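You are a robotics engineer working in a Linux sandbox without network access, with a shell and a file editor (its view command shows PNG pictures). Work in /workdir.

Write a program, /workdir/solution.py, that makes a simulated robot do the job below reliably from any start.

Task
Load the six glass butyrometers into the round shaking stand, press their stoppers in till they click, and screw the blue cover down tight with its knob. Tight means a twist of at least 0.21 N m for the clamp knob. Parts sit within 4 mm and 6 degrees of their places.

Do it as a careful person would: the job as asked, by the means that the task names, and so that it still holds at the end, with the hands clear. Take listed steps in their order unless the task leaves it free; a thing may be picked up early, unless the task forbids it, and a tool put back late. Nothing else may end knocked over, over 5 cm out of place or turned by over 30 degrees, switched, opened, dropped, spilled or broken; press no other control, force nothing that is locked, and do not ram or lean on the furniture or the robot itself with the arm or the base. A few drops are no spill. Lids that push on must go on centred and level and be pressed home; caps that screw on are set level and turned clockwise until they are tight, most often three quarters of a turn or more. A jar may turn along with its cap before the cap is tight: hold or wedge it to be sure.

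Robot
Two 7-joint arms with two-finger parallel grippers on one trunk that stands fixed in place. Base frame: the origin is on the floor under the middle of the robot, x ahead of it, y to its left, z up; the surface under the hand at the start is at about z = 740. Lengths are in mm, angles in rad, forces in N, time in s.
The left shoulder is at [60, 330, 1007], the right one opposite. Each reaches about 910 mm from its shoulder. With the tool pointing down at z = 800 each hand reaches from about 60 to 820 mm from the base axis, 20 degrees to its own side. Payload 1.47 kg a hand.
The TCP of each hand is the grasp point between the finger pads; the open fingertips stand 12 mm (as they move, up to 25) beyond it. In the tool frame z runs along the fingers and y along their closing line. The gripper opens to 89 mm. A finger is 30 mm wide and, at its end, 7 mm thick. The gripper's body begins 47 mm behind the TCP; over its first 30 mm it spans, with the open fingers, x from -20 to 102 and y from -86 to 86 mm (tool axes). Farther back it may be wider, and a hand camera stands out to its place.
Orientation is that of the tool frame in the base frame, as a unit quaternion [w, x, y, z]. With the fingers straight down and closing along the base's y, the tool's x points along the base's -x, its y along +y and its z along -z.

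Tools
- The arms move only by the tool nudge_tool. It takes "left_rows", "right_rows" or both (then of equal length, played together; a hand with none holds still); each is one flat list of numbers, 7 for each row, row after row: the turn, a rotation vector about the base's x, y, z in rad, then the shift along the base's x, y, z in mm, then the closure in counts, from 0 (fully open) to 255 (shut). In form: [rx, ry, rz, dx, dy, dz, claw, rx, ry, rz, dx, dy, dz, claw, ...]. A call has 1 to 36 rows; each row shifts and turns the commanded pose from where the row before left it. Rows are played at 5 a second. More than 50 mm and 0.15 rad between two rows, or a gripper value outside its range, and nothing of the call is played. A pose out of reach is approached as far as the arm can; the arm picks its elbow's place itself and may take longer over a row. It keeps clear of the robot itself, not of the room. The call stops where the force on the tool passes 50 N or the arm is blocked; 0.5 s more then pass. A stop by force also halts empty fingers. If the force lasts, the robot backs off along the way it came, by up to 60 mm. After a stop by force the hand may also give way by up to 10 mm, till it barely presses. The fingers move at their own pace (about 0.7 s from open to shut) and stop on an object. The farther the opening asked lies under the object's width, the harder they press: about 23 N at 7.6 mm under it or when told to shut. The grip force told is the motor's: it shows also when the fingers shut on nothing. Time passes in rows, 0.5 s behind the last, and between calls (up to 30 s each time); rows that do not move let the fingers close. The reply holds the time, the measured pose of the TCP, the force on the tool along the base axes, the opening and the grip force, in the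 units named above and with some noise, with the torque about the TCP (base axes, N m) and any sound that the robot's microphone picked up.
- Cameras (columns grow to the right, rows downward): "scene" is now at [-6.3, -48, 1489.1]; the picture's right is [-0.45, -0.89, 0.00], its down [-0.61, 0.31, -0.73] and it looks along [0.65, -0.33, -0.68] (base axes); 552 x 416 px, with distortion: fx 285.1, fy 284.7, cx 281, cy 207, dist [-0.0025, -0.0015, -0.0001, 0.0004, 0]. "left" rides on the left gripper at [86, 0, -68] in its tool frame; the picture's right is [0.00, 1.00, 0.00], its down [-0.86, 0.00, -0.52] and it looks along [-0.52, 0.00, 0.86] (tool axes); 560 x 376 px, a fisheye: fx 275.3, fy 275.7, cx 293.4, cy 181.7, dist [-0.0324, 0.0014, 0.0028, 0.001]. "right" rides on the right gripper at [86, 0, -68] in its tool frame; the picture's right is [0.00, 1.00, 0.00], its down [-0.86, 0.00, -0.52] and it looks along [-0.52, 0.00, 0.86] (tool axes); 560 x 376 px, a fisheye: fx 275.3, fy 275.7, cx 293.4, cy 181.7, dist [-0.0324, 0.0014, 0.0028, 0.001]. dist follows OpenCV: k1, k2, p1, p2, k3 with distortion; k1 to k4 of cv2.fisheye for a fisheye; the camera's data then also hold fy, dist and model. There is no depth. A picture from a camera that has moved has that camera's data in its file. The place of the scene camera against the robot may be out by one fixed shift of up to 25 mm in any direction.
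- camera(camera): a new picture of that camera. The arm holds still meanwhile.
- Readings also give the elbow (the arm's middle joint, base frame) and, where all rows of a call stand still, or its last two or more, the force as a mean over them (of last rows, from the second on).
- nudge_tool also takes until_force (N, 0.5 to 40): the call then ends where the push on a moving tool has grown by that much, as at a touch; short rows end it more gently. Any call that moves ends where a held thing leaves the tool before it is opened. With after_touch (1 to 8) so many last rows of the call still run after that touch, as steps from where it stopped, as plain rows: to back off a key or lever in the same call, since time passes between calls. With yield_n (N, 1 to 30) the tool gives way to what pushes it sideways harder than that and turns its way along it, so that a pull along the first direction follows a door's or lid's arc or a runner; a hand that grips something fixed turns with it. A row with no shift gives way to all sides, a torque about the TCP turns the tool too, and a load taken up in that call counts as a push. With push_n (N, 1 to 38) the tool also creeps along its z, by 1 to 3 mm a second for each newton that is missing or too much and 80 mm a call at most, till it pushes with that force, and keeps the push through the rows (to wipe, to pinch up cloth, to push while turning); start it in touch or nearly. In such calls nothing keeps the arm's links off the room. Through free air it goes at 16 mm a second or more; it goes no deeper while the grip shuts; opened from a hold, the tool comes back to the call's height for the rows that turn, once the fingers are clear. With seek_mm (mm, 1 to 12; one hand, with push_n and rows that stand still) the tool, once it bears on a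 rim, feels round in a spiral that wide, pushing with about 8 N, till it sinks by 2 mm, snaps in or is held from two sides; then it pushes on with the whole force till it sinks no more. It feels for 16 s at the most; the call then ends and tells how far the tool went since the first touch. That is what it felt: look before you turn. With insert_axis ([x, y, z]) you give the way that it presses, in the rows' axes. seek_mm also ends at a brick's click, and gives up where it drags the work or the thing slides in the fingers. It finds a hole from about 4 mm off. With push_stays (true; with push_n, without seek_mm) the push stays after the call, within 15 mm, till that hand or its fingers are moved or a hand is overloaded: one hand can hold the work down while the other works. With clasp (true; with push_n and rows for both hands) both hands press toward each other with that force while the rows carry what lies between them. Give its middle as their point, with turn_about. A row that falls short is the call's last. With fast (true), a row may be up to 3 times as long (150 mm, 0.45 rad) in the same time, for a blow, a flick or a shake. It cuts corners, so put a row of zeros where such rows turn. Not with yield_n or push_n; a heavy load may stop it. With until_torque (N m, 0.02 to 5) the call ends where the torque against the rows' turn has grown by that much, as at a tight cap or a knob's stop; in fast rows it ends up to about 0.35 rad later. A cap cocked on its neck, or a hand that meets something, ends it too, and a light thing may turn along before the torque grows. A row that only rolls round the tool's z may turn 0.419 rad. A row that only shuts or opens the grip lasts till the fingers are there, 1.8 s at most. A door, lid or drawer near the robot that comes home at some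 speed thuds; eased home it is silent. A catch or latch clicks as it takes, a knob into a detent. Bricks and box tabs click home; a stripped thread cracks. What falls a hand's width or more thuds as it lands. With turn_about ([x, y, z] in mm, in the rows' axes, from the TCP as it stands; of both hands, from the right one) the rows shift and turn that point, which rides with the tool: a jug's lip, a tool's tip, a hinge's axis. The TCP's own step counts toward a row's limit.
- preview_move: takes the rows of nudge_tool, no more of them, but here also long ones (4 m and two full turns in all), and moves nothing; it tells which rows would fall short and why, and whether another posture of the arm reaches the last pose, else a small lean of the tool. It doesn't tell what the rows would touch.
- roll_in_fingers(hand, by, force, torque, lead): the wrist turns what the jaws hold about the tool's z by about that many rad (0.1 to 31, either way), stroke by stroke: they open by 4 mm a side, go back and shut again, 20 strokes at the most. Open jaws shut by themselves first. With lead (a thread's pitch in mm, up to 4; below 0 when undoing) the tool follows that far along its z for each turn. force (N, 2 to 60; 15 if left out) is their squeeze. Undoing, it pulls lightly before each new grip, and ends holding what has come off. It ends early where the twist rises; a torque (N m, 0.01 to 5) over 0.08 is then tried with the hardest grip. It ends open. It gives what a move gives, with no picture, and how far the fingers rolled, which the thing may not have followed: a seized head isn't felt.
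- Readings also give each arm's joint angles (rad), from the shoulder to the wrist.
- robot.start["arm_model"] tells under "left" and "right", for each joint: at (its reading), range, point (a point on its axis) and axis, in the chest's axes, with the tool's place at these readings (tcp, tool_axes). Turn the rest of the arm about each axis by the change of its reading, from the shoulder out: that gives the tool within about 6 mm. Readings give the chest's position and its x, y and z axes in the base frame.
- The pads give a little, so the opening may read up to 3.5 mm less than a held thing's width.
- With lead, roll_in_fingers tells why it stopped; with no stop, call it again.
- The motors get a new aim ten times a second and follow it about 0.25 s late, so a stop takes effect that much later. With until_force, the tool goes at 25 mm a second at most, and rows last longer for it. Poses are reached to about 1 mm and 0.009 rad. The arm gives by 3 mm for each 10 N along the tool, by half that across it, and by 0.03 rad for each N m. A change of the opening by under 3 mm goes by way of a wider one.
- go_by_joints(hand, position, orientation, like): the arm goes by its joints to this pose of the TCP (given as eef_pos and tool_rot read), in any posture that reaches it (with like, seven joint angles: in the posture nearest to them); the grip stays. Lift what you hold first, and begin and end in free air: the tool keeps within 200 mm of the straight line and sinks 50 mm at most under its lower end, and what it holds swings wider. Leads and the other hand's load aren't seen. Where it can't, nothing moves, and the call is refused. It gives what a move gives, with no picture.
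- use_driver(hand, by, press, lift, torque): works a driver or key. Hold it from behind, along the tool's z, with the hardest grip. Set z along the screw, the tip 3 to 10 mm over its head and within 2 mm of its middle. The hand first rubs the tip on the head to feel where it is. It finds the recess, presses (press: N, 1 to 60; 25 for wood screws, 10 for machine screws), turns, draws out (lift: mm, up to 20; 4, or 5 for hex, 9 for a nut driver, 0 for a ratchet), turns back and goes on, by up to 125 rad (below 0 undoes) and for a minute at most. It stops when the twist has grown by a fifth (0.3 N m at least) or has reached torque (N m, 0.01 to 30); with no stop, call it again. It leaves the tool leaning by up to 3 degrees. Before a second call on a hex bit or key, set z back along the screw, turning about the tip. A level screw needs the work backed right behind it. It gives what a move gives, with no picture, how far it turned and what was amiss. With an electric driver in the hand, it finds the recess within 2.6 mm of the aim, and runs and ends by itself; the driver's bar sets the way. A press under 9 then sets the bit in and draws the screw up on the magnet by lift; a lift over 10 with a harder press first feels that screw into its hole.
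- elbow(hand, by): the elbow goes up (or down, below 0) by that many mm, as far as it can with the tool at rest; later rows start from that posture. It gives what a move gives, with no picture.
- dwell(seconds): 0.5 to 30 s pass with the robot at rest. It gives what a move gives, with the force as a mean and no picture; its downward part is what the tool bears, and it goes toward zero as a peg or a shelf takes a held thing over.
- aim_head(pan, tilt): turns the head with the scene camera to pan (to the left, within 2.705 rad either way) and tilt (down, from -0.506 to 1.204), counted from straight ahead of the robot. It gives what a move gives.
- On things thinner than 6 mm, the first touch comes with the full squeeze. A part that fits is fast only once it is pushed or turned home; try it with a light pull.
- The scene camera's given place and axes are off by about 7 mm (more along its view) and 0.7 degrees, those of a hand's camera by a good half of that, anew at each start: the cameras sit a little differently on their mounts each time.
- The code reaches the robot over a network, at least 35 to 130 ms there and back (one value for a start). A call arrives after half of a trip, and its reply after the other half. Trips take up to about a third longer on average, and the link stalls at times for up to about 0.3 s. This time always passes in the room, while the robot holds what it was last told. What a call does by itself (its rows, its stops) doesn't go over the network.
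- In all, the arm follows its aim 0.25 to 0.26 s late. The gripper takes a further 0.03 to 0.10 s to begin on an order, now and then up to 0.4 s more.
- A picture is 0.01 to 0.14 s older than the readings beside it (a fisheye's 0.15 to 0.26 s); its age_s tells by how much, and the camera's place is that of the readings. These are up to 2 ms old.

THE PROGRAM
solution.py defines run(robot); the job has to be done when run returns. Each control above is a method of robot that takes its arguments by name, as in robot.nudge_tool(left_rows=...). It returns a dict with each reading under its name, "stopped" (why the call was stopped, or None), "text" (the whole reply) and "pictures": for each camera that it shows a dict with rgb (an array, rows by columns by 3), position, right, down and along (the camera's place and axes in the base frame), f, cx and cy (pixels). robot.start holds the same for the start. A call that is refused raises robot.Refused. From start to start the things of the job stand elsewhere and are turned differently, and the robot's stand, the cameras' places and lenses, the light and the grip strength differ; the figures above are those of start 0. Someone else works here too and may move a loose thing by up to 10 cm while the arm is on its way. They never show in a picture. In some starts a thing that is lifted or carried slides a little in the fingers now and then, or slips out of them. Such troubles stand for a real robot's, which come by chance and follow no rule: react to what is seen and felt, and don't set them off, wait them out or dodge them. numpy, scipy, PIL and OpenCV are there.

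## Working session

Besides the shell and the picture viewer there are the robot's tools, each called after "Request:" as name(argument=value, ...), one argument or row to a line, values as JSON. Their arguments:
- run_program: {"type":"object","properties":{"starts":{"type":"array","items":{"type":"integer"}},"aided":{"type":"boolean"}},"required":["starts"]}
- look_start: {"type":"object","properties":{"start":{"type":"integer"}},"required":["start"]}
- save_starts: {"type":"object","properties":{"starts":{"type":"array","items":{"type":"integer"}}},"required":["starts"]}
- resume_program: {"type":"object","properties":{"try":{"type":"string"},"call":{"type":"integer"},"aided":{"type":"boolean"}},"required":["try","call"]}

Start 0 reads:
t: 0.0
left_eef_pos: [448.3, 429.0, 1071.6]
left_tool_rot: [0.0, 0.0, 1.0, 0.0]
left_force: [-1.6, -0.6, 0.3]
left_torque: [-0.02, 0.0, -0.04]
left_grip_width: 88.9
left_grip_force: 0.1
left_joint angles: [-1.244, -0.419, 0.806, 2.007, 0.3, 1.44, 2.618]
left_elbow: [69.5, 235.4, 1287.5]
right_eef_pos: [322.3, -492.0, 1138.2]
right_tool_rot: [0.001, 0.0, 1.0, 0.0]
right_force: [-0.4, -0.6, -0.7]
right_torque: [-0.02, -0.03, -0.02]
right_grip_width: 88.8
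right_grip_force: 0.1
right_joint angles: [-1.035, -0.578, 0.314, 2.039, 0.171, 1.655, 2.388]
right_elbow: [12.8, -221.6, 1281.0]
chest position: [0.0, 0.1, 1006.9]
chest axes: [[1.0, -0.0002, 0.0], [0.0002, 1.0, 0.0], [0.0, 0.0, 1.0]]
head pan, tilt: [-0.464, 0.752]
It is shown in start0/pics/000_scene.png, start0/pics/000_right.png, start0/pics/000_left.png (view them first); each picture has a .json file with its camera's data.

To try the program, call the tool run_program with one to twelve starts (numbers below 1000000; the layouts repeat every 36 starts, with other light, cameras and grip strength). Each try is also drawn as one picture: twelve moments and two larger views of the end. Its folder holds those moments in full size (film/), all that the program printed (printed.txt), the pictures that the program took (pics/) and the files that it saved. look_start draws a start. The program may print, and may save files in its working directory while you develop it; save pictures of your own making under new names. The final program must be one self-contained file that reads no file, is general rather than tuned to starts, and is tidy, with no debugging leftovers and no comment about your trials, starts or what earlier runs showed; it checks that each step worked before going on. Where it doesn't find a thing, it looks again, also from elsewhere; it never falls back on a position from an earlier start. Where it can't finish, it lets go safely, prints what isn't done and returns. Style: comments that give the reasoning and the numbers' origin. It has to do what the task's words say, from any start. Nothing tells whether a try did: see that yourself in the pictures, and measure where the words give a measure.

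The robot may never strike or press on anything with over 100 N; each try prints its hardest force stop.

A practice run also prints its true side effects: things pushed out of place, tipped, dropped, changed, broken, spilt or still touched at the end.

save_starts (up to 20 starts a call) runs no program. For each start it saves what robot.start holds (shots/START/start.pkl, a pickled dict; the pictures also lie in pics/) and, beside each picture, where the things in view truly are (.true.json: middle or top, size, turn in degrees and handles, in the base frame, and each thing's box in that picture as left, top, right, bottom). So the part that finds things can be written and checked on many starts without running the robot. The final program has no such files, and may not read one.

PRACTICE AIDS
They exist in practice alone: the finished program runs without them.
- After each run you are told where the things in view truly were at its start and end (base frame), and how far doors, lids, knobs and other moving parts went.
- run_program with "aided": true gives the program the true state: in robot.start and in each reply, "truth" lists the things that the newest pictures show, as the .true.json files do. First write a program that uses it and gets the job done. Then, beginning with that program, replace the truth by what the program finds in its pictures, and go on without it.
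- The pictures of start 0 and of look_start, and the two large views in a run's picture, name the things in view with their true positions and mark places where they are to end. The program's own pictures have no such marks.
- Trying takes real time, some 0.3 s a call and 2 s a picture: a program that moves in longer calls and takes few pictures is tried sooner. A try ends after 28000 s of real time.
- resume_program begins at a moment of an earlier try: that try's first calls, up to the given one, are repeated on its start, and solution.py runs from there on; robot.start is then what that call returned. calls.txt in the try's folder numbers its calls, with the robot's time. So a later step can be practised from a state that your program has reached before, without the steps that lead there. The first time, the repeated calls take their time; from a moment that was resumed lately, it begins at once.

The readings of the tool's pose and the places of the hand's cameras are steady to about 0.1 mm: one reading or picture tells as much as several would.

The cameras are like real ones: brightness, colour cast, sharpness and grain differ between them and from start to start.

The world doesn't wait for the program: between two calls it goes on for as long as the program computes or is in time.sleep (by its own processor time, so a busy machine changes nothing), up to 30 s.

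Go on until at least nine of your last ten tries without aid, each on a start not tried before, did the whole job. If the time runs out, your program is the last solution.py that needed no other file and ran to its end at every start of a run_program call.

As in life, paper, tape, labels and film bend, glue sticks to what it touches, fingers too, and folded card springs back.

```bash
cd /workdir; ls -laR . | head -50; cat start0/pics/*.json; nproc; free -g; python -V
```

```text
.:
total 16
drwxr-xr-x  4 agent agent 4096 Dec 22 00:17 .
drwxr-xr-x 22 root  root  4096 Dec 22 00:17 ..
drwxr-xr-x  2 agent agent 4096 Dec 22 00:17 pics
drwxr-xr-x  3 agent agent 4096 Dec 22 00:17 start0

./pics:
total 8
drwxr-xr-x 2 agent agent 4096 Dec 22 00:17 .
drwxr-xr-x 4 agent agent 4096 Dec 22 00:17 ..

./start0:
total 12
drwxr-xr-x 3 agent agent 4096 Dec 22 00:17 .
drwxr-xr-x 4 agent agent 4096 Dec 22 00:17 ..
drwxr-xr-x 2 agent agent 4096 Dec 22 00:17 pics

./start0/pics:
total 880
drwxr-xr-x 2 agent agent   4096 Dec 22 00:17 .
drwxr-xr-x 3 agent agent   4096 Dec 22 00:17 ..
-rw-r--r-- 1 agent agent    266 Jan  1  1970 000_left.json
-rw-r--r-- 1 agent agent 285556 Jan  1  1970 000_left.png
-rw-r--r-- 1 agent agent    269 Jan  1  1970 000_right.json
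-rw-r--r-- 1 agent agent 279513 Jan  1  1970 000_right.png
-rw-r--r-- 1 agent agent    275 Jan  1  1970 000_scene.json
-rw-r--r-- 1 agent agent 307536 Jan  1  1970 000_scene.png
{"position": [360.8, 429.5, 1139.4], "right": [-0.0013, 1.0, -0.0], "down": [0.8555, 0.0012, 0.5178], "along": [0.5178, 0.0007, -0.8555], "f": 275.3, "cx": 293.4, "cy": 181.7, "fy": 275.7, "dist": [-0.0324, 0.0014, 0.0028, 0.001], "model": "fisheye", "age_s": 0.195}{"position": [234.5, -492.6, 1206.2], "right": [-0.0014, 1.0, 0.0011], "down": [0.8548, 0.0007, 0.5189], "along": [0.5189, 0.0017, -0.8548], "f": 275.3, "cx": 293.4, "cy": 181.7, "fy": 275.7, "dist": [-0.0324, 0.0014, 0.0028, 0.001], "model": "fisheye", "age_s": 0.216}{"position": [-6.3, -48.0, 1489.1], "right": [-0.4484, -0.8939, 0.0], "down": [-0.6104, 0.3062, -0.7305], "along": [0.653, -0.3275, -0.6829], "f": 285.1, "cx": 281.0, "cy": 207.0, "fy": 284.7, "dist": [-0.0025, -0.0015, -0.0001, 0.0004, 0], "model": "radial", "age_s": 0.036}2
               total        used        free      shared  buff/cache   available
Mem:               3           0           3           0           0           3
Swap:              0           0           0
Python 3.13.15
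```

View /workdir/start0/pics/000_scene.png

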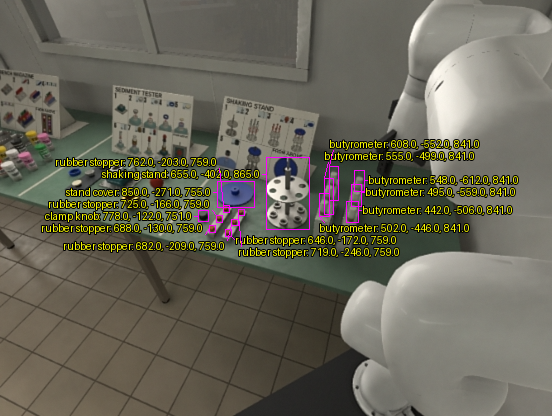

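View /workdir/start0/pics/000_right.png

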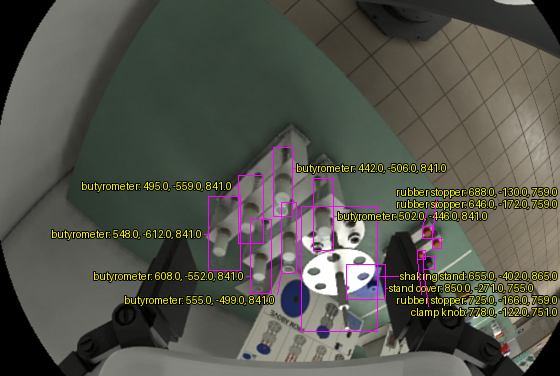

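View /workdir/start0/pics/000_left.png

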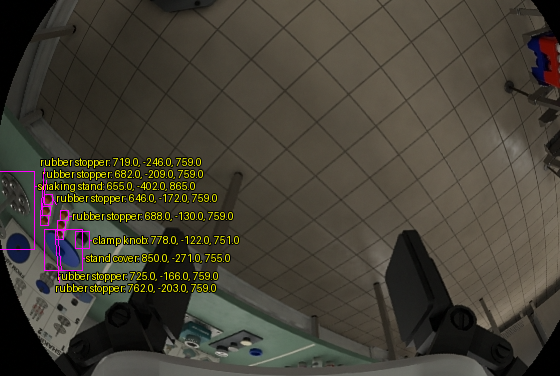

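Request:
save_starts(
  starts=[0,1,2,3,4,5,6,7,8,9,10,11,12,13,14,15,16,17],
)

```text
shots/0: start.pkl, pics/000_scene.true.json, pics/000_right.true.json, pics/000_left.true.json
shots/1: start.pkl, pics/000_scene.true.json, pics/000_right.true.json, pics/000_left.true.json
shots/2: start.pkl, pics/000_scene.true.json, pics/000_right.true.json, pics/000_left.true.json
shots/3: start.pkl, pics/000_scene.true.json, pics/000_right.true.json, pics/000_left.true.json
shots/4: start.pkl, pics/000_scene.true.json, pics/000_right.true.json, pics/000_left.true.json
shots/5: start.pkl, pics/000_scene.true.json, pics/000_right.true.json, pics/000_left.true.json
shots/6: start.pkl, pics/000_scene.true.json, pics/000_right.true.json, pics/000_left.true.json
shots/7: start.pkl, pics/000_scene.true.json, pics/000_right.true.json, pics/000_left.true.json
shots/8: start.pkl, pics/000_scene.true.json, pics/000_right.true.json, pics/000_left.true.json
shots/9: start.pkl, pics/000_scene.true.json, pics/000_right.true.json, pics/000_left.true.json
shots/10: start.pkl, pics/000_scene.true.json, pics/000_right.true.json, pics/000_left.true.json
shots/11: start.pkl, pics/000_scene.true.json, pics/000_right.true.json, pics/000_left.true.json
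shots/12: start.pkl, pics/000_scene.true.json, pics/000_right.true.json, pics/000_left.true.json
shots/13: start.pkl, pics/000_scene.true.json, pics/000_right.true.json, pics/000_left.true.json
shots/14: start.pkl, pics/000_scene.true.json, pics/000_right.true.json, pics/000_left.true.json
shots/15: start.pkl, pics/000_scene.true.json, pics/000_right.true.json, pics/000_left.true.json
shots/16: start.pkl, pics/000_scene.true.json, pics/000_right.true.json, pics/000_left.true.json
shots/17: start.pkl, pics/000_scene.true.json, pics/000_right.true.json, pics/000_left.true.json
```

Request:
save_starts(
  starts=[18,19,20,21,22,23,24,25,26,27,28,29,30,31,32,33,34,35],
)

```text
shots/18: start.pkl, pics/000_scene.true.json, pics/000_right.true.json, pics/000_left.true.json
shots/19: start.pkl, pics/000_scene.true.json, pics/000_right.true.json, pics/000_left.true.json
shots/20: start.pkl, pics/000_scene.true.json, pics/000_right.true.json, pics/000_left.true.json
shots/21: start.pkl, pics/000_scene.true.json, pics/000_right.true.json, pics/000_left.true.json
shots/22: start.pkl, pics/000_scene.true.json, pics/000_right.true.json, pics/000_left.true.json
shots/23: start.pkl, pics/000_scene.true.json, pics/000_right.true.json, pics/000_left.true.json
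shots/24: start.pkl, pics/000_scene.true.json, pics/000_right.true.json, pics/000_left.true.json
shots/25: start.pkl, pics/000_scene.true.json, pics/000_right.true.json, pics/000_left.true.json
shots/26: start.pkl, pics/000_scene.true.json, pics/000_right.true.json, pics/000_left.true.json
shots/27: start.pkl, pics/000_scene.true.json, pics/000_right.true.json, pics/000_left.true.json
shots/28: start.pkl, pics/000_scene.true.json, pics/000_right.true.json, pics/000_left.true.json
shots/29: start.pkl, pics/000_scene.true.json, pics/000_right.true.json, pics/000_left.true.json
shots/30: start.pkl, pics/000_scene.true.json, pics/000_right.true.json, pics/000_left.true.json
shots/31: start.pkl, pics/000_scene.true.json, pics/000_right.true.json, pics/000_left.true.json
shots/32: start.pkl, pics/000_scene.true.json, pics/000_right.true.json, pics/000_left.true.json
shots/33: start.pkl, pics/000_scene.true.json, pics/000_right.true.json, pics/000_left.true.json
shots/34: start.pkl, pics/000_scene.true.json, pics/000_right.true.json, pics/000_left.true.json
shots/35: start.pkl, pics/000_scene.true.json, pics/000_right.true.json, pics/000_left.true.json
```

```bash
cd /workdir; ls shots/0 shots/0/pics; cat shots/0/pics/000_scene.true.json; python -c "
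import pickle
s=pickle.load(open('shots/0/start.pkl','rb'))
for k,v in s.items():
    if k=='pictures':
        for c,p in v.items(): print(c,{a:(b if a!='rgb' else b.shape) for a,b in p.items()})
    else: print(k,':',v)
"; pip list 2>/dev/null
```

```text
shots/0:
pics
start.pkl

shots/0/pics:
000_left.json
000_left.png
000_left.true.json
000_right.json
000_right.png
000_right.true.json
000_scene.json
000_scene.png
000_scene.true.json
{"time_s": 0.0, "things": [{"name": "shaking stand", "centre": [655.0, -402.0, 865.0], "size": [150.0, 150.0, 250.0], "yaw": -162.0, "tilt": 0, "foot_top_z": [740.0, 990.0], "box": [266, 157, 309, 229]}, {"name": "butyrometer", "centre": [502.0, -446.0, 841.0], "size": [24.0, 24.0, 190.0], "yaw": -135.0, "tilt": 0, "foot_top_z": [746.0, 936.0], "box": [319, 193, 329, 216]}, {"name": "butyrometer", "centre": [442.0, -506.0, 841.0], "size": [24.0, 24.0, 190.0], "yaw": -135.0, "tilt": 0, "foot_top_z": [746.0, 936.0], "box": [346, 201, 358, 222]}, {"name": "butyrometer", "centre": [555.0, -499.0, 841.0], "size": [24.0, 24.0, 190.0], "yaw": -135.0, "tilt": 0, "foot_top_z": [746.0, 936.0], "box": [324, 178, 333, 214]}, {"name": "butyrometer", "centre": [495.0, -559.0, 841.0], "size": [24.0, 24.0, 190.0], "yaw": -135.0, "tilt": 0, "foot_top_z": [746.0, 936.0], "box": [351, 184, 361, 206]}, {"name": "butyrometer", "centre": [608.0, -552.0, 841.0], "size": [24.0, 24.0, 190.0], "yaw": -135.0, "tilt": 0, "foot_top_z": [746.0, 936.0], "box": [329, 166, 338, 200]}, {"name": "butyrometer", "centre": [548.0, -612.0, 841.0], "size": [24.0, 24.0, 190.0], "yaw": -135.0, "tilt": 0, "foot_top_z": [746.0, 936.0], "box": [354, 170, 364, 191]}, {"name": "stand cover", "centre": [850.0, -271.0, 755.0], "size": [145.0, 144.0, 30.0], "yaw": -125.0, "tilt": 0, "foot_top_z":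 [740.0, 770.0], "box": [217, 181, 254, 207]}, {"name": "rubber stopper", "centre": [646.0, -172.0, 759.0], "size": [20.0, 20.0, 26.0], "yaw": -135.0, "tilt": 0, "foot_top_z": [746.0, 772.0], "box": [225, 229, 231, 236]}, {"name": "rubber stopper", "centre": [688.0, -130.0, 759.0], "size": [20.0, 20.0, 26.0], "yaw": -135.0, "tilt": 0, "foot_top_z": [746.0, 772.0], "box": [209, 225, 215, 232]}, {"name": "rubber stopper", "centre": [682.0, -209.0, 759.0], "size": [20.0, 20.0, 26.0], "yaw": -135.0, "tilt": 0, "foot_top_z": [746.0, 772.0], "box": [231, 219, 238, 225]}, {"name": "rubber stopper", "centre": [725.0, -166.0, 759.0], "size": [20.0, 20.0, 26.0], "yaw": -135.0, "tilt": 0, "foot_top_z": [746.0, 772.0], "box": [216, 215, 222, 222]}, {"name": "rubber stopper", "centre": [719.0, -246.0, 759.0], "size": [20.0, 20.0, 26.0], "yaw": -135.0, "tilt": 0, "foot_top_z": [746.0, 772.0], "box": [238, 209, 244, 215]}, {"name": "rubber stopper", "centre": [762.0, -203.0, 759.0], "size": [20.0, 20.0, 26.0], "yaw": -135.0, "tilt": 0, "foot_top_z": [746.0, 772.0], "box": [223, 205, 229, 212]}, {"name": "clamp knob", "centre": [778.0, -122.0, 751.0], "size": [32.0, 32.0, 23.0], "yaw": -125.0, "tilt": 0, "foot_top_z": [740.0, 763.0], "box": [198, 210, 208, 221]}]}stopped : None
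text : t: 0.0
left_eef_pos: [448.3, 429.0, 1071.6]
left_tool_rot: [0.0, 0.0, 1.0, 0.0]
left_force: [-1.6, -0.6, 0.3]
left_torque: [-0.02, 0.0, -0.04]
left_grip_width: 88.9
left_grip_force: 0.1
left_joint angles: [-1.244, -0.419, 0.806, 2.007, 0.3, 1.44, 2.618]
left_elbow: [69.5, 235.4, 1287.5]
right_eef_pos: [322.3, -492.0, 1138.2]
right_tool_rot: [0.001, 0.0, 1.0, 0.0]
right_force: [-0.4, -0.6, -0.7]
right_torque: [-0.02, -0.03, -0.02]
right_grip_width: 88.8
right_grip_force: 0.1
right_joint angles: [-1.035, -0.578, 0.314, 2.039, 0.171, 1.655, 2.388]
right_elbow: [12.8, -221.6, 1281.0]
chest position: [0.0, 0.1, 1006.9]
chest axes: [[1.0, -0.0002, 0.0], [0.0002, 1.0, 0.0], [0.0, 0.0, 1.0]]
head pan, tilt: [-0.464, 0.752]
t : 0.0
left_eef_pos : [448.3, 429.0, 1071.6]
left_tool_rot : [0.0, 0.0, 1.0, 0.0]
left_force : [-1.6, -0.6, 0.3]
left_torque : [-0.02, 0.0, -0.04]
left_grip_width : 88.9
left_grip_force : 0.1
left_joint angles : [-1.244, -0.419, 0.806, 2.007, 0.3, 1.44, 2.618]
left_elbow : [69.5, 235.4, 1287.5]
right_eef_pos : [322.3, -492.0, 1138.2]
right_tool_rot : [0.001, 0.0, 1.0, 0.0]
right_force : [-0.4, -0.6, -0.7]
right_torque : [-0.02, -0.03, -0.02]
right_grip_width : 88.8
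right_grip_force : 0.1
right_joint angles : [-1.035, -0.578, 0.314, 2.039, 0.171, 1.655, 2.388]
right_elbow : [12.8, -221.6, 1281.0]
chest position : [0.0, 0.1, 1006.9]
chest axes : [[1.0, -0.0002, 0.0], [0.0002, 1.0, 0.0], [0.0, 0.0, 1.0]]
head pan, tilt : [-0.464, 0.752]
scene {'position': array([  -6.3,  -48. , 1489.1]), 'right': array([-0.4484, -0.8939,  0.    ]), 'down': array([-0.6104,  0.3062, -0.7305]), 'along': array([ 0.653 , -0.3275, -0.6829]), 'f': 285.1, 'cx': 281.0, 'cy': 207.0, 'fy': 284.7, 'dist': array([-0.0025, -0.0015, -0.0001,  0.0004,  0.    ]), 'model': 'radial', 'age_s': 0.036, 'rgb': (416, 552, 3)}
right {'position': array([ 234.5, -492.6, 1206.2]), 'right': array([-0.0014,  1.    ,  0.0011]), 'down': array([8.548e-01, 7.000e-04, 5.189e-01]), 'along': array([ 0.5189,  0.0017, -0.8548]), 'f': 275.3, 'cx': 293.4, 'cy': 181.7, 'fy': 275.7, 'dist': array([-0.0324,  0.0014,  0.0028,  0.001 ]), 'model': 'fisheye', 'age_s': 0.216, 'rgb': (376, 560, 3)}
left {'position': array([ 360.8,  429.5, 1139.4]), 'right': array([-0.0013,  1.    , -0.    ]), 'down': array([0.8555, 0.0012, 0.5178]), 'along': array([ 5.178e-01,  7.000e-04, -8.555e-01]), 'f': 275.3, 'cx': 293.4, 'cy': 181.7, 'fy': 275.7, 'dist': array([-0.0324,  0.0014,  0.0028,  0.001 ]), 'model': 'fisheye', 'age_s': 0.195, 'rgb': (376, 560, 3)}
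arm_model : {'left': {'at': [-1.24372, -0.41836, 0.80617, 2.00626, 0.30002, 1.44007, 2.61869], 'range': [[-3.05433, 3.05433], [-2.02458, 2.05949], [-3.05433, 3.05433], [-0.05236, 3.15905], [-3.05433, 3.05433], [-1.65806, 3.10669], [-3.05433, 3.05433]], 'point': [[60.0, 330.0, 0.0], [60.0, 330.0, 0.0], [21.8, 217.3, 267.7], [68.3, 236.6, 282.5], [382.3, 391.1, 311.2], [382.3, 391.1, 311.2], [448.1, 429.1, 214.2]], 'axis': [[0.0, 0.0, -1.0], [-0.947, 0.3213, 0.0], [0.1305, 0.3847, -0.9138], [-0.4437, 0.8469, 0.2932], [-0.859, -0.4951, 0.1305], [-0.4994, 0.8664, 0.0002], [0.0001, -0.0001, 1.0]], 'slides': [False, False, False, False, False, False, False], 'tcp': [448.1, 429.1, 64.4], 'tool_axes': [[-1.0, 0.0, 0.0001], [0.0, 1.0, 0.0001], [-0.0001, 0.0001, -1.0]]}, 'right': {'at': [-1.03463, -0.57683, 0.31416, 2.03907, 0.17122, 1.65527, 2.38726], 'range': [[-3.05433, 3.05433], [-2.02458, 2.05949], [-3.05433, 3.05433], [-0.05236, 3.15905], [-3.05433, 3.05433], [-1.65806, 3.10669], [-3.05433, 3.05433]], 'point': [[60.0, -330.0, 0.0], [60.0, -330.0, 0.0], [-21.6, -192.6, 245.6], [13.7, -220.3, 272.8], [266.7, -440.0, 377.9], [266.7, -440.0, 377.9], [322.2, -492.0, 280.9]], 'axis': [[0.0, 0.0, 1.0], [0.8597, 0.5108, 0.0], [-0.2786, 0.4689, 0.8382], [0.6853, 0.7085, -0.1686], [0.7262, -0.6822, 0.0846], [0.6846, 0.7289, 0.0012], [0.001, 0.0007, -1.0]], 'slides': [False, False, False, False, False, False, False], 'tcp': [322.3, -491.9, 131.1], 'tool_axes': [[-1.0, -0.0003, -0.001], [-0.0003, 1.0, 0.0007], [0.001, 0.0007, -1.0]]}}
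```

```bash
cd /workdir; mkdir -p dev; cat > dev/summ.py <<'E'
import pickle, json, numpy as np
for s in range(36):
    st=pickle.load(open(f'shots/{s}/start.pkl','rb'))
    T=json.load(open(f'shots/{s}/pics/000_scene.true.json'))['things']
    print(s,'L',st['left_eef_pos'],'R',st['right_eef_pos'],'head',st['head pan, tilt'],'chest',st['chest position'], len(T))
    d={}
    for t in T: d.setdefault(t['name'],[]).append(t)
    for n,l in d.items():
        print('    ',n,l[0]['size'],l[0]['foot_top_z'],l[0]['yaw'],[tuple(int(x) for x in t['centre'][:2]) for t in l])
E
python dev/summ.py; python -c "import cv2,scipy,numpy,PIL;print(cv2.__version__,scipy.__version__,numpy.__version__,PIL.__version__)"; python -c "import matplotlib"
```

```text
0 L [448.3, 429.0, 1071.6] R [322.3, -492.0, 1138.2] head [-0.464, 0.752] chest [0.0, 0.1, 1006.9] 15
     shaking stand [150.0, 150.0, 250.0] [740.0, 990.0] -162.0 [(655, -402)]
     butyrometer [24.0, 24.0, 190.0] [746.0, 936.0] -135.0 [(502, -446), (442, -506), (555, -499), (495, -559), (608, -552), (548, -612)]
     stand cover [145.0, 144.0, 30.0] [740.0, 770.0] -125.0 [(850, -271)]
     rubber stopper [20.0, 20.0, 26.0] [746.0, 772.0] -135.0 [(646, -172), (688, -130), (682, -209), (725, -166), (719, -246), (762, -203)]
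     clamp knob [32.0, 32.0, 23.0] [740.0, 763.0] -125.0 [(778, -122)]
1 L [344.6, 402.4, 1138.0] R [420.0, -484.1, 1037.1] head [-0.468, 0.757] chest [0.0, -0.1, 1007.1] 15
     shaking stand [150.0, 150.0, 250.0] [740.0, 990.0] -121.0 [(664, -402)]
     butyrometer [24.0, 24.0, 190.0] [746.0, 936.0] -135.0 [(502, -446), (442, -506), (555, -499), (495, -559), (608, -552), (548, -612)]
     stand cover [145.0, 144.0, 30.0] [740.0, 770.0] -146.0 [(838, -294)]
     rubber stopper [20.0, 20.0, 26.0] [746.0, 772.0] -135.0 [(646, -172), (688, -130), (682, -209), (725, -166), (719, -246), (762, -203)]
     clamp knob [32.0, 32.0, 23.0] [740.0, 763.0] -129.0 [(818, -116)]
2 L [344.5, 402.6, 1138.0] R [391.3, -476.8, 1078.4] head [-0.436, 0.756] chest [0.1, 0.0, 1007.1] 15
     shaking stand [150.0, 150.0, 250.0] [740.0, 990.0] -162.0 [(662, -412)]
     butyrometer [24.0, 24.0, 190.0] [746.0, 936.0] -135.0 [(502, -446), (442, -506), (555, -499), (495, -559), (608, -552), (548, -612)]
     stand cover [145.0, 144.0, 30.0] [740.0, 770.0] -132.0 [(891, -294)]
     rubber stopper [20.0, 20.0, 26.0] [746.0, 772.0] -135.0 [(646, -172), (688, -130), (682, -209), (725, -166), (719, -246), (762, -203)]
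     clamp knob [32.0, 32.0, 23.0] [740.0, 763.0] -114.0 [(772, -104)]
3 L [344.7, 402.7, 1137.5] R [392.9, -506.2, 1056.5] head [-0.461, 0.752] chest [0.0, 0.0, 1007.1] 15
     shaking stand [150.0, 150.0, 250.0] [740.0, 990.0] -128.0 [(675, -410)]
     butyrometer [24.0, 24.0, 190.0] [746.0, 936.0] -135.0 [(502, -446), (442, -506), (555, -499), (495, -559), (608, -552), (548, -612)]
     stand cover [145.0, 144.0, 30.0] [740.0, 770.0] -158.0 [(856, -282)]
     rubber stopper [20.0, 20.0, 26.0] [746.0, 772.0] -135.0 [(646, -172), (688, -130), (682, -209), (725, -166), (719, -246), (762, -203)]
     clamp knob [32.0, 32.0, 23.0] [740.0, 763.0] -148.0 [(820, -113)]
4 L [448.3, 429.1, 1051.3] R [399.6, -500.8, 1061.5] head [-0.539, 0.672] chest [0.1, 0.0, 1006.9] 15
     shaking stand [150.0, 150.0, 250.0] [740.0, 990.0] -120.0 [(663, -368)]
     butyrometer [24.0, 24.0, 190.0] [746.0, 936.0] -135.0 [(502, -446), (442, -506), (555, -499), (495, -559), (608, -552), (548, -612)]
     stand cover [145.0, 144.0, 30.0] [740.0, 770.0] -129.0 [(883, -273)]
     rubber stopper [20.0, 20.0, 26.0] [746.0, 772.0] -135.0 [(646, -172), (688, -130), (682, -209), (725, -166), (719, -246), (762, -203)]
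     clamp knob [32.0, 32.0, 23.0] [740.0, 763.0] -165.0 [(758, -71)]
5 L [448.3, 429.1, 1047.4] R [410.7, -491.8, 1071.4] head [-0.745, 0.937] chest [-0.0, -0.1, 1007.0] 15
     shaking stand [150.0, 150.0, 250.0] [740.0, 990.0] -157.0 [(682, -418)]
     butyrometer [24.0, 24.0, 190.0] [746.0, 936.0] -135.0 [(502, -446), (442, -506), (555, -499), (495, -559), (608, -552), (548, -612)]
     stand cover [145.0, 144.0, 30.0] [740.0, 770.0] -138.0 [(823, -291)]
     rubber stopper [20.0, 20.0, 26.0] [746.0, 772.0] -135.0 [(646, -172), (688, -130), (682, -209), (725, -166), (719, -246), (762, -203)]
     clamp knob [32.0, 32.0, 23.0] [740.0, 763.0] -163.0 [(903, -175)]
6 L [448.3, 429.2, 1060.2] R [403.4, -451.2, 1124.5] head [-0.494, 0.756] chest [-0.0, -0.2, 1006.9] 15
     shaking stand [150.0, 150.0, 250.0] [740.0, 990.0] -142.0 [(670, -383)]
     butyrometer [24.0, 24.0, 190.0] [746.0, 936.0] -135.0 [(502, -446), (442, -506), (555, -499), (495, -559), (608, -552), (548, -612)]
     stand cover [145.0, 144.0, 30.0] [740.0, 770.0] -128.0 [(846, -298)]
     rubber stopper [20.0, 20.0, 26.0] [746.0, 772.0] -135.0 [(646, -172), (688, -130), (682, -209), (725, -166), (719, -246), (762, -203)]
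     clamp knob [32.0, 32.0, 23.0] [740.0, 763.0] -139.0 [(770, -98)]
7 L [462.8, -6.7, 1051.0] R [367.8, -524.6, 1083.4] head [-0.414, 0.754] chest [0.0, -0.0, 1007.0] 15
     shaking stand [150.0, 150.0, 250.0] [740.0, 990.0] -109.0 [(661, -418)]
     butyrometer [24.0, 24.0, 190.0] [746.0, 936.0] -135.0 [(502, -446), (442, -506), (555, -499), (495, -559), (608, -552), (548, -612)]
     stand cover [145.0, 144.0, 30.0] [740.0, 770.0] -133.0 [(900, -317)]
     rubber stopper [20.0, 20.0, 26.0] [746.0, 772.0] -135.0 [(646, -172), (688, -130), (682, -209), (725, -166), (719, -246), (762, -203)]
     clamp knob [32.0, 32.0, 23.0] [740.0, 763.0] -169.0 [(756, -100)]
8 L [448.3, 429.2, 1069.7] R [355.4, -533.4, 1110.8] head [-0.281, 0.665] chest [0.0, -0.0, 1007.1] 15
     shaking stand [150.0, 150.0, 250.0] [740.0, 990.0] -133.0 [(681, -445)]
     butyrometer [24.0, 24.0, 190.0] [746.0, 936.0] -135.0 [(502, -446), (442, -506), (555, -499), (495, -559), (608, -552), (548, -612)]
     stand cover [145.0, 144.0, 30.0] [740.0, 770.0] -138.0 [(866, -253)]
     rubber stopper [20.0, 20.0, 26.0] [746.0, 772.0] -135.0 [(646, -172), (688, -130), (682, -209), (725, -166), (719, -246), (762, -203)]
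     clamp knob [32.0, 32.0, 23.0] [740.0, 763.0] -139.0 [(731, -71)]
9 L [462.5, -18.7, 1100.8] R [392.8, -426.9, 1059.9] head [-0.649, 0.67] chest [0.0, 0.1, 1007.1] 15
     shaking stand [150.0, 150.0, 250.0] [740.0, 990.0] -147.0 [(691, -426)]
     butyrometer [24.0, 24.0, 190.0] [746.0, 936.0] -135.0 [(502, -446), (442, -506), (555, -499), (495, -559), (608, -552), (548, -612)]
     stand cover [145.0, 144.0, 30.0] [740.0, 770.0] -138.0 [(867, -249)]
     rubber stopper [20.0, 20.0, 26.0] [746.0, 772.0] -135.0 [(646, -172), (688, -130), (682, -209), (725, -166), (719, -246), (762, -203)]
     clamp knob [32.0, 32.0, 23.0] [740.0, 763.0] -136.0 [(720, -91)]
10 L [448.1, 429.1, 1036.0] R [337.1, -494.3, 1137.8] head [-0.408, 0.778] chest [0.0, 0.0, 1007.0] 15
     shaking stand [150.0, 150.0, 250.0] [740.0, 990.0] -145.0 [(650, -379)]
     butyrometer [24.0, 24.0, 190.0] [746.0, 936.0] -135.0 [(502, -446), (442, -506), (555, -499), (495, -559), (608, -552), (548, -612)]
     stand cover [145.0, 144.0, 30.0] [740.0, 770.0] -135.0 [(861, -286)]
     rubber stopper [20.0, 20.0, 26.0] [746.0, 772.0] -135.0 [(646, -172), (688, -130), (682, -209), (725, -166), (719, -246), (762, -203)]
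     clamp knob [32.0, 32.0, 23.0] [740.0, 763.0] -106.0 [(798, -83)]
11 L [461.7, -28.2, 1044.3] R [389.0, -509.2, 1072.4] head [-0.433, 0.775] chest [-0.0, 0.1, 1006.9] 15
     shaking stand [150.0, 150.0, 250.0] [740.0, 990.0] -124.0 [(635, -390)]
     butyrometer [24.0, 24.0, 190.0] [746.0, 936.0] -135.0 [(502, -446), (442, -506), (555, -499), (495, -559), (608, -552), (548, -612)]
     stand cover [145.0, 144.0, 30.0] [740.0, 770.0] -134.0 [(803, -306)]
     rubber stopper [20.0, 20.0, 26.0] [746.0, 772.0] -135.0 [(646, -172), (688, -130), (682, -209), (725, -166), (719, -246), (762, -203)]
     clamp knob [32.0, 32.0, 23.0] [740.0, 763.0] -130.0 [(813, -143)]
12 L [448.0, 429.0, 1066.6] R [364.5, -527.0, 1091.7] head [-0.48, 0.756] chest [-0.0, -0.1, 1007.0] 15
     shaking stand [150.0, 150.0, 250.0] [740.0, 990.0] -150.0 [(697, -411)]
     butyrometer [24.0, 24.0, 190.0] [746.0, 936.0] -135.0 [(502, -446), (442, -506), (555, -499), (495, -559), (608, -552), (548, -612)]
     stand cover [145.0, 144.0, 30.0] [740.0, 770.0] -133.0 [(849, -273)]
     rubber stopper [20.0, 20.0, 26.0] [746.0, 772.0] -135.0 [(646, -172), (688, -130), (682, -209), (725, -166), (719, -246), (762, -203)]
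     clamp knob [32.0, 32.0, 23.0] [740.0, 763.0] -139.0 [(713, -85)]
13 L [462.5, -11.8, 1102.2] R [368.0, -530.4, 1053.0] head [-0.374, 0.778] chest [-0.0, 0.1, 1007.1] 15
     shaking stand [150.0, 150.0, 250.0] [740.0, 990.0] -150.0 [(695, -421)]
     butyrometer [24.0, 24.0, 190.0] [746.0, 936.0] -135.0 [(502, -446), (442, -506), (555, -499), (495, -559), (608, -552), (548, -612)]
     stand cover [145.0, 144.0, 30.0] [740.0, 770.0] -135.0 [(857, -255)]
     rubber stopper [20.0, 20.0, 26.0] [746.0, 772.0] -135.0 [(646, -172), (688, -130), (682, -209), (725, -166), (719, -246), (762, -203)]
     clamp knob [32.0, 32.0, 23.0] [740.0, 763.0] -115.0 [(739, -82)]
14 L [447.9, 429.1, 1112.5] R [375.6, -541.7, 1137.8] head [-0.51, 0.745] chest [-0.1, -0.2, 1006.9] 15
     shaking stand [150.0, 150.0, 250.0] [740.0, 990.0] -143.0 [(711, -432)]
     butyrometer [24.0, 24.0, 190.0] [746.0, 936.0] -135.0 [(502, -445), (442, -506), (555, -499), (495, -559), (608, -552), (548, -612)]
     stand cover [145.0, 144.0, 30.0] [740.0, 770.0] -149.0 [(861, -284)]
     rubber stopper [20.0, 20.0, 26.0] [746.0, 772.0] -135.0 [(646, -172), (688, -129), (682, -209), (725, -166), (719, -245), (762, -203)]
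     clamp knob [32.0, 32.0, 23.0] [740.0, 763.0] -136.0 [(801, -99)]
15 L [448.1, 428.9, 1069.2] R [398.9, -467.1, 1038.9] head [-0.689, 0.656] chest [0.0, 0.0, 1007.0] 15
     shaking stand [150.0, 150.0, 250.0] [740.0, 990.0] -121.0 [(655, -370)]
     butyrometer [24.0, 24.0, 190.0] [746.0, 936.0] -135.0 [(502, -446), (442, -506), (555, -499), (495, -559), (608, -552), (548, -612)]
     stand cover [145.0, 144.0, 30.0] [740.0, 770.0] -144.0 [(862, -269)]
     rubber stopper [20.0, 20.0, 26.0] [746.0, 772.0] -135.0 [(646, -172), (688, -130), (682, -209), (725, -166), (719, -246), (762, -203)]
     clamp knob [32.0, 32.0, 23.0] [740.0, 763.0] -157.0 [(911, -149)]
16 L [390.4, -32.0, 1091.3] R [340.9, -512.2, 1036.9] head [-0.538, 0.766] chest [0.0, 0.1, 1006.9] 15
     shaking stand [150.0, 150.0, 250.0] [740.0, 990.0] -125.0 [(637, -399)]
     butyrometer [24.0, 24.0, 190.0] [746.0, 936.0] -135.0 [(502, -446), (442, -506), (555, -499), (495, -559), (608, -552), (548, -612)]
     stand cover [145.0, 144.0, 30.0] [740.0, 770.0] -152.0 [(883, -298)]
     rubber stopper [20.0, 20.0, 26.0] [746.0, 772.0] -135.0 [(646, -172), (688, -130), (682, -209), (725, -166), (719, -246), (762, -203)]
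     clamp knob [32.0, 32.0, 23.0] [740.0, 763.0] -151.0 [(832, -103)]
17 L [462.2, -23.6, 1094.6] R [351.0, -536.1, 1109.8] head [-0.459, 0.77] chest [-0.0, 0.0, 1007.1] 15
     shaking stand [150.0, 150.0, 250.0] [740.0, 990.0] -139.0 [(654, -396)]
     butyrometer [24.0, 24.0, 190.0] [746.0, 936.0] -135.0 [(502, -445), (442, -506), (555, -499), (495, -559), (608, -552), (548, -612)]
     stand cover [145.0, 144.0, 30.0] [740.0, 770.0] -139.0 [(810, -302)]
     rubber stopper [20.0, 20.0, 26.0] [746.0, 772.0] -135.0 [(646, -172), (688, -129), (682, -209), (725, -166), (719, -245), (762, -203)]
     clamp knob [32.0, 32.0, 23.0] [740.0, 763.0] -144.0 [(757, -79)]
18 L [391.5, -7.4, 1120.3] R [357.7, -374.4, 1135.1] head [-0.398, 0.794] chest [-0.0, 0.1, 1007.2] 15
     shaking stand [150.0, 150.0, 250.0] [740.0, 990.0] -140.0 [(651, -391)]
     butyrometer [24.0, 24.0, 190.0] [746.0, 936.0] -135.0 [(502, -446), (442, -506), (555, -499), (495, -559), (608, -552), (548, -612)]
     stand cover [145.0, 144.0, 30.0] [740.0, 770.0] -161.0 [(852, -309)]
     rubber stopper [20.0, 20.0, 26.0] [746.0, 772.0] -135.0 [(646, -172), (688, -130), (682, -209), (725, -166), (719, -246), (762, -203)]
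     clamp knob [32.0, 32.0, 23.0] [740.0, 763.0] -147.0 [(755, -118)]
19 L [391.7, -6.6, 1121.3] R [403.1, -515.3, 1037.5] head [-0.424, 0.761] chest [-0.1, -0.0, 1006.9] 15
     shaking stand [150.0, 150.0, 250.0] [740.0, 990.0] -152.0 [(679, -397)]
     butyrometer [24.0, 24.0, 190.0] [746.0, 936.0] -135.0 [(502, -446), (442, -506), (555, -499), (495, -559), (608, -552), (548, -612)]
     stand cover [145.0, 144.0, 30.0] [740.0, 770.0] -132.0 [(884, -269)]
     rubber stopper [20.0, 20.0, 26.0] [746.0, 772.0] -135.0 [(646, -172), (688, -130), (682, -209), (725, -166), (719, -246), (762, -203)]
     clamp knob [32.0, 32.0, 23.0] [740.0, 763.0] -161.0 [(766, -106)]
20 L [448.2, 428.9, 1092.0] R [415.0, -488.2, 1057.5] head [-0.394, 0.749] chest [-0.1, 0.1, 1006.9] 15
     shaking stand [150.0, 150.0, 250.0] [740.0, 990.0] -136.0 [(718, -400)]
     butyrometer [24.0, 24.0, 190.0] [746.0, 936.0] -135.0 [(502, -446), (442, -506), (555, -499), (495, -559), (608, -552), (548, -612)]
     stand cover [145.0, 144.0, 30.0] [740.0, 770.0] -135.0 [(864, -245)]
     rubber stopper [20.0, 20.0, 26.0] [746.0, 772.0] -135.0 [(646, -172), (688, -130), (682, -209), (725, -166), (719, -246), (762, -203)]
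     clamp knob [32.0, 32.0, 23.0] [740.0, 763.0] -112.0 [(780, -102)]
21 L [344.6, 402.5, 1137.7] R [352.9, -531.1, 1137.6] head [-0.236, 0.771] chest [-0.0, -0.1, 1006.9] 15
     shaking stand [150.0, 150.0, 250.0] [740.0, 990.0] -138.0 [(654, -389)]
     butyrometer [24.0, 24.0, 190.0] [746.0, 936.0] -135.0 [(502, -446), (442, -506), (555, -499), (495, -559), (608, -552), (548, -612)]
     stand cover [145.0, 144.0, 30.0] [740.0, 770.0] -128.0 [(856, -289)]
     rubber stopper [20.0, 20.0, 26.0] [746.0, 772.0] -135.0 [(646, -172), (688, -130), (682, -209), (725, -166), (719, -246), (762, -203)]
     clamp knob [32.0, 32.0, 23.0] [740.0, 763.0] -169.0 [(808, -158)]
22 L [344.7, 402.6, 1137.6] R [408.5, -512.0, 1114.7] head [-0.447, 0.628] chest [0.1, -0.2, 1007.1] 15
     shaking stand [150.0, 150.0, 250.0] [740.0, 990.0] -130.0 [(707, -418)]
     butyrometer [24.0, 24.0, 190.0] [746.0, 936.0] -135.0 [(502, -446), (442, -506), (555, -499), (495, -559), (608, -552), (548, -612)]
     stand cover [145.0, 144.0, 30.0] [740.0, 770.0] -133.0 [(828, -280)]
     rubber stopper [20.0, 20.0, 26.0] [746.0, 772.0] -135.0 [(646, -172), (688, -130), (682, -209), (725, -166), (719, -246), (762, -203)]
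     clamp knob [32.0, 32.0, 23.0] [740.0, 763.0] -103.0 [(855, -124)]
23 L [462.3, -20.7, 1063.6] R [390.9, -532.2, 1126.7] head [-0.38, 0.778] chest [-0.3, -0.1, 1006.9] 15
     shaking stand [150.0, 150.0, 250.0] [740.0, 990.0] -141.0 [(659, -373)]
     butyrometer [24.0, 24.0, 190.0] [746.0, 936.0] -135.0 [(502, -446), (442, -506), (555, -499), (495, -559), (608, -552), (548, -612)]
     stand cover [145.0, 144.0, 30.0] [740.0, 770.0] -116.0 [(854, -281)]
     rubber stopper [20.0, 20.0, 26.0] [746.0, 772.0] -135.0 [(646, -172), (688, -130), (682, -209), (725, -166), (719, -246), (762, -203)]
     clamp knob [32.0, 32.0, 23.0] [740.0, 763.0] -123.0 [(784, -115)]
24 L [448.3, 429.1, 1137.5] R [361.1, -458.7, 1124.7] head [-0.688, 0.716] chest [-0.2, -0.0, 1006.9] 15
     shaking stand [150.0, 150.0, 250.0] [740.0, 990.0] -135.0 [(664, -378)]
     butyrometer [24.0, 24.0, 190.0] [746.0, 936.0] -135.0 [(502, -446), (442, -506), (555, -499), (495, -559), (608, -552), (548, -612)]
     stand cover [145.0, 144.0, 30.0] [740.0, 770.0] -136.0 [(870, -259)]
     rubber stopper [20.0, 20.0, 26.0] [746.0, 772.0] -135.0 [(646, -172), (688, -130), (682, -209), (725, -166), (719, -246), (762, -203)]
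     clamp knob [32.0, 32.0, 23.0] [740.0, 763.0] -146.0 [(861, -110)]
25 L [462.3, -21.4, 1065.9] R [432.7, -472.8, 1039.9] head [-0.499, 0.78] chest [-0.0, 0.0, 1007.1] 14
     shaking stand [150.0, 150.0, 250.0] [740.0, 990.0] -127.0 [(713, -417)]
     butyrometer [24.0, 24.0, 190.0] [746.0, 936.0] -135.0 [(502, -446), (442, -506), (555, -499), (495, -559), (608, -552), (548, -612)]
     stand cover [145.0, 144.0, 30.0] [740.0, 770.0] -135.0 [(842, -275)]
     rubber stopper [20.0, 20.0, 26.0] [746.0, 772.0] -135.0 [(646, -172), (688, -130), (682, -209), (725, -166), (762, -203)]
     clamp knob [32.0, 32.0, 23.0] [740.0, 763.0] -162.0 [(849, -100)]
26 L [447.9, 429.0, 1084.9] R [386.0, -511.7, 1079.0] head [-0.517, 0.75] chest [0.1, 0.1, 1007.1] 15
     shaking stand [150.0, 150.0, 250.0] [740.0, 990.0] -139.0 [(655, -426)]
     butyrometer [24.0, 24.0, 190.0] [746.0, 936.0] -135.0 [(502, -446), (442, -506), (555, -499), (495, -559), (608, -552), (548, -612)]
     stand cover [145.0, 144.0, 30.0] [740.0, 770.0] -135.0 [(829, -336)]
     rubber stopper [20.0, 20.0, 26.0] [746.0, 772.0] -135.0 [(646, -172), (688, -130), (682, -209), (725, -166), (719, -246), (762, -203)]
     clamp knob [32.0, 32.0, 23.0] [740.0, 763.0] -125.0 [(857, -210)]
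27 L [344.6, 402.8, 1137.6] R [387.7, -510.6, 1072.6] head [-0.298, 0.918] chest [-0.3, 0.1, 1007.1] 15
     shaking stand [150.0, 150.0, 250.0] [740.0, 990.0] -161.0 [(675, -413)]
     butyrometer [24.0, 24.0, 190.0] [746.0, 936.0] -135.0 [(502, -446), (442, -506), (555, -499), (495, -559), (608, -552), (548, -612)]
     stand cover [145.0, 144.0, 30.0] [740.0, 770.0] -122.0 [(847, -293)]
     rubber stopper [20.0, 20.0, 26.0] [746.0, 772.0] -135.0 [(646, -172), (688, -130), (682, -209), (725, -166), (719, -246), (762, -203)]
     clamp knob [32.0, 32.0, 23.0] [740.0, 763.0] -123.0 [(769, -74)]
28 L [457.1, -74.0, 1045.2] R [401.0, -499.7, 1094.9] head [-0.428, 0.782] chest [0.0, -0.0, 1006.8] 15
     shaking stand [150.0, 150.0, 250.0] [740.0, 990.0] -101.0 [(643, -385)]
     butyrometer [24.0, 24.0, 190.0] [746.0, 936.0] -135.0 [(502, -446), (442, -506), (555, -499), (495, -559), (608, -552), (548, -612)]
     stand cover [145.0, 144.0, 30.0] [740.0, 770.0] -124.0 [(856, -273)]
     rubber stopper [20.0, 20.0, 26.0] [746.0, 772.0] -135.0 [(646, -172), (688, -130), (682, -209), (725, -166), (719, -246), (762, -203)]
     clamp knob [32.0, 32.0, 23.0] [740.0, 763.0] -150.0 [(819, -98)]
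29 L [448.2, 429.0, 1065.9] R [364.4, -527.0, 1103.2] head [-0.737, 0.846] chest [-0.2, -0.1, 1007.1] 15
     shaking stand [150.0, 150.0, 250.0] [740.0, 990.0] -149.0 [(650, -370)]
     butyrometer [24.0, 24.0, 190.0] [746.0, 936.0] -135.0 [(502, -446), (442, -506), (555, -499), (495, -559), (608, -552), (548, -612)]
     stand cover [145.0, 144.0, 30.0] [740.0, 770.0] -125.0 [(848, -290)]
     rubber stopper [20.0, 20.0, 26.0] [746.0, 772.0] -135.0 [(646, -172), (688, -130), (682, -209), (725, -166), (719, -246), (762, -203)]
     clamp knob [32.0, 32.0, 23.0] [740.0, 763.0] -142.0 [(813, -148)]
30 L [344.8, 402.6, 1137.7] R [365.0, -404.5, 1090.0] head [-0.422, 0.777] chest [-0.0, 0.0, 1007.0] 15
     shaking stand [150.0, 150.0, 250.0] [740.0, 990.0] -153.0 [(660, -394)]
     butyrometer [24.0, 24.0, 190.0] [746.0, 936.0] -135.0 [(502, -446), (442, -506), (555, -499), (495, -559), (608, -552), (548, -612)]
     stand cover [145.0, 144.0, 30.0] [740.0, 770.0] -129.0 [(883, -273)]
     rubber stopper [20.0, 20.0, 26.0] [746.0, 772.0] -135.0 [(646, -172), (688, -130), (682, -209), (725, -166), (719, -246), (762, -203)]
     clamp knob [32.0, 32.0, 23.0] [740.0, 763.0] -132.0 [(798, -141)]
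31 L [448.3, 429.0, 1137.8] R [347.2, -517.3, 1070.6] head [-0.45, 0.771] chest [-0.0, 0.0, 1007.1] 15
     shaking stand [150.0, 150.0, 250.0] [740.0, 990.0] -157.0 [(652, -401)]
     butyrometer [24.0, 24.0, 190.0] [746.0, 936.0] -135.0 [(502, -446), (442, -506), (555, -499), (495, -559), (608, -552), (548, -612)]
     stand cover [145.0, 144.0, 30.0] [740.0, 770.0] -136.0 [(816, -295)]
     rubber stopper [20.0, 20.0, 26.0] [746.0, 772.0] -135.0 [(646, -172), (688, -130), (682, -209), (725, -166), (719, -246), (762, -203)]
     clamp knob [32.0, 32.0, 23.0] [740.0, 763.0] -148.0 [(734, -73)]
32 L [344.7, 402.5, 1137.7] R [410.0, -503.2, 1049.6] head [-0.34, 0.679] chest [0.1, -0.0, 1007.1] 15
     shaking stand [150.0, 150.0, 250.0] [740.0, 990.0] -160.0 [(673, -396)]
     butyrometer [24.0, 24.0, 190.0] [746.0, 936.0] -135.0 [(502, -446), (442, -506), (555, -499), (495, -559), (608, -552), (548, -612)]
     stand cover [145.0, 144.0, 30.0] [740.0, 770.0] -131.0 [(859, -284)]
     rubber stopper [20.0, 20.0, 26.0] [746.0, 772.0] -135.0 [(646, -172), (688, -130), (682, -209), (725, -166), (719, -246), (762, -203)]
     clamp knob [32.0, 32.0, 23.0] [740.0, 763.0] -141.0 [(777, -136)]
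33 L [391.7, -4.3, 1129.3] R [400.3, -469.4, 1070.1] head [-0.433, 0.763] chest [0.2, -0.1, 1007.0] 15
     shaking stand [150.0, 150.0, 250.0] [740.0, 990.0] -103.0 [(649, -385)]
     butyrometer [24.0, 24.0, 190.0] [746.0, 936.0] -135.0 [(502, -446), (442, -506), (555, -499), (495, -559), (608, -552), (548, -612)]
     stand cover [145.0, 144.0, 30.0] [740.0, 770.0] -134.0 [(850, -308)]
     rubber stopper [20.0, 20.0, 26.0] [746.0, 772.0] -135.0 [(646, -172), (688, -130), (682, -209), (725, -166), (719, -246), (762, -203)]
     clamp knob [32.0, 32.0, 23.0] [740.0, 763.0] -127.0 [(818, -110)]
34 L [448.0, 428.9, 1078.6] R [327.9, -421.4, 1129.5] head [-0.445, 0.759] chest [-0.2, -0.0, 1007.0] 15
     shaking stand [150.0, 150.0, 250.0] [740.0, 990.0] -125.0 [(671, -410)]
     butyrometer [24.0, 24.0, 190.0] [746.0, 936.0] -135.0 [(502, -446), (442, -506), (555, -499), (495, -559), (608, -552), (548, -612)]
     stand cover [145.0, 144.0, 30.0] [740.0, 770.0] -127.0 [(844, -296)]
     rubber stopper [20.0, 20.0, 26.0] [746.0, 772.0] -135.0 [(646, -172), (688, -130), (682, -209), (725, -166), (719, -246), (762, -203)]
     clamp knob [32.0, 32.0, 23.0] [740.0, 763.0] -130.0 [(819, -115)]
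35 L [463.0, -2.9, 1051.7] R [375.6, -472.4, 1033.0] head [-0.396, 0.763] chest [-0.1, 0.0, 1006.9] 15
     shaking stand [150.0, 150.0, 250.0] [740.0, 990.0] -151.0 [(660, -414)]
     butyrometer [24.0, 24.0, 190.0] [746.0, 936.0] -135.0 [(502, -446), (442, -506), (555, -499), (495, -559), (608, -552), (548, -612)]
     stand cover [145.0, 144.0, 30.0] [740.0, 770.0] -137.0 [(871, -259)]
     rubber stopper [20.0, 20.0, 26.0] [746.0, 772.0] -135.0 [(646, -172), (688, -130), (682, -209), (725, -166), (719, -246), (762, -203)]
     clamp knob [32.0, 32.0, 23.0] [740.0, 763.0] -113.0 [(764, -74)]
4.12.0 1.16.1 2.3.5 12.3.0Traceback (most recent call last):
  File "<string>", line 1, in <module>
    import matplotlib
ModuleNotFoundError: No module named 'matplotlib'
```

```bash
cd /workdir; mkdir -p v; cat > dev/crop.py <<'E'
import sys, cv2
f=sys.argv[1]; out=sys.argv[2]
im=cv2.imread(f)
if len(sys.argv)>3:
    x0,y0,x1,y1=map(int,sys.argv[3:7]); im=im[y0:y1,x0:x1]
k=float(sys.argv[7]) if len(sys.argv)>7 else min(1400/im.shape[1],1000/im.shape[0])
cv2.imwrite(out,cv2.resize(im,None,fx=k,fy=k,interpolation=cv2.INTER_CUBIC))
E
python dev/crop.py shots/0/pics/000_scene.png v/a.png 180 80 400 260; python dev/crop.py shots/1/pics/000_right.png v/b.png
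```

```text
(no output)
```

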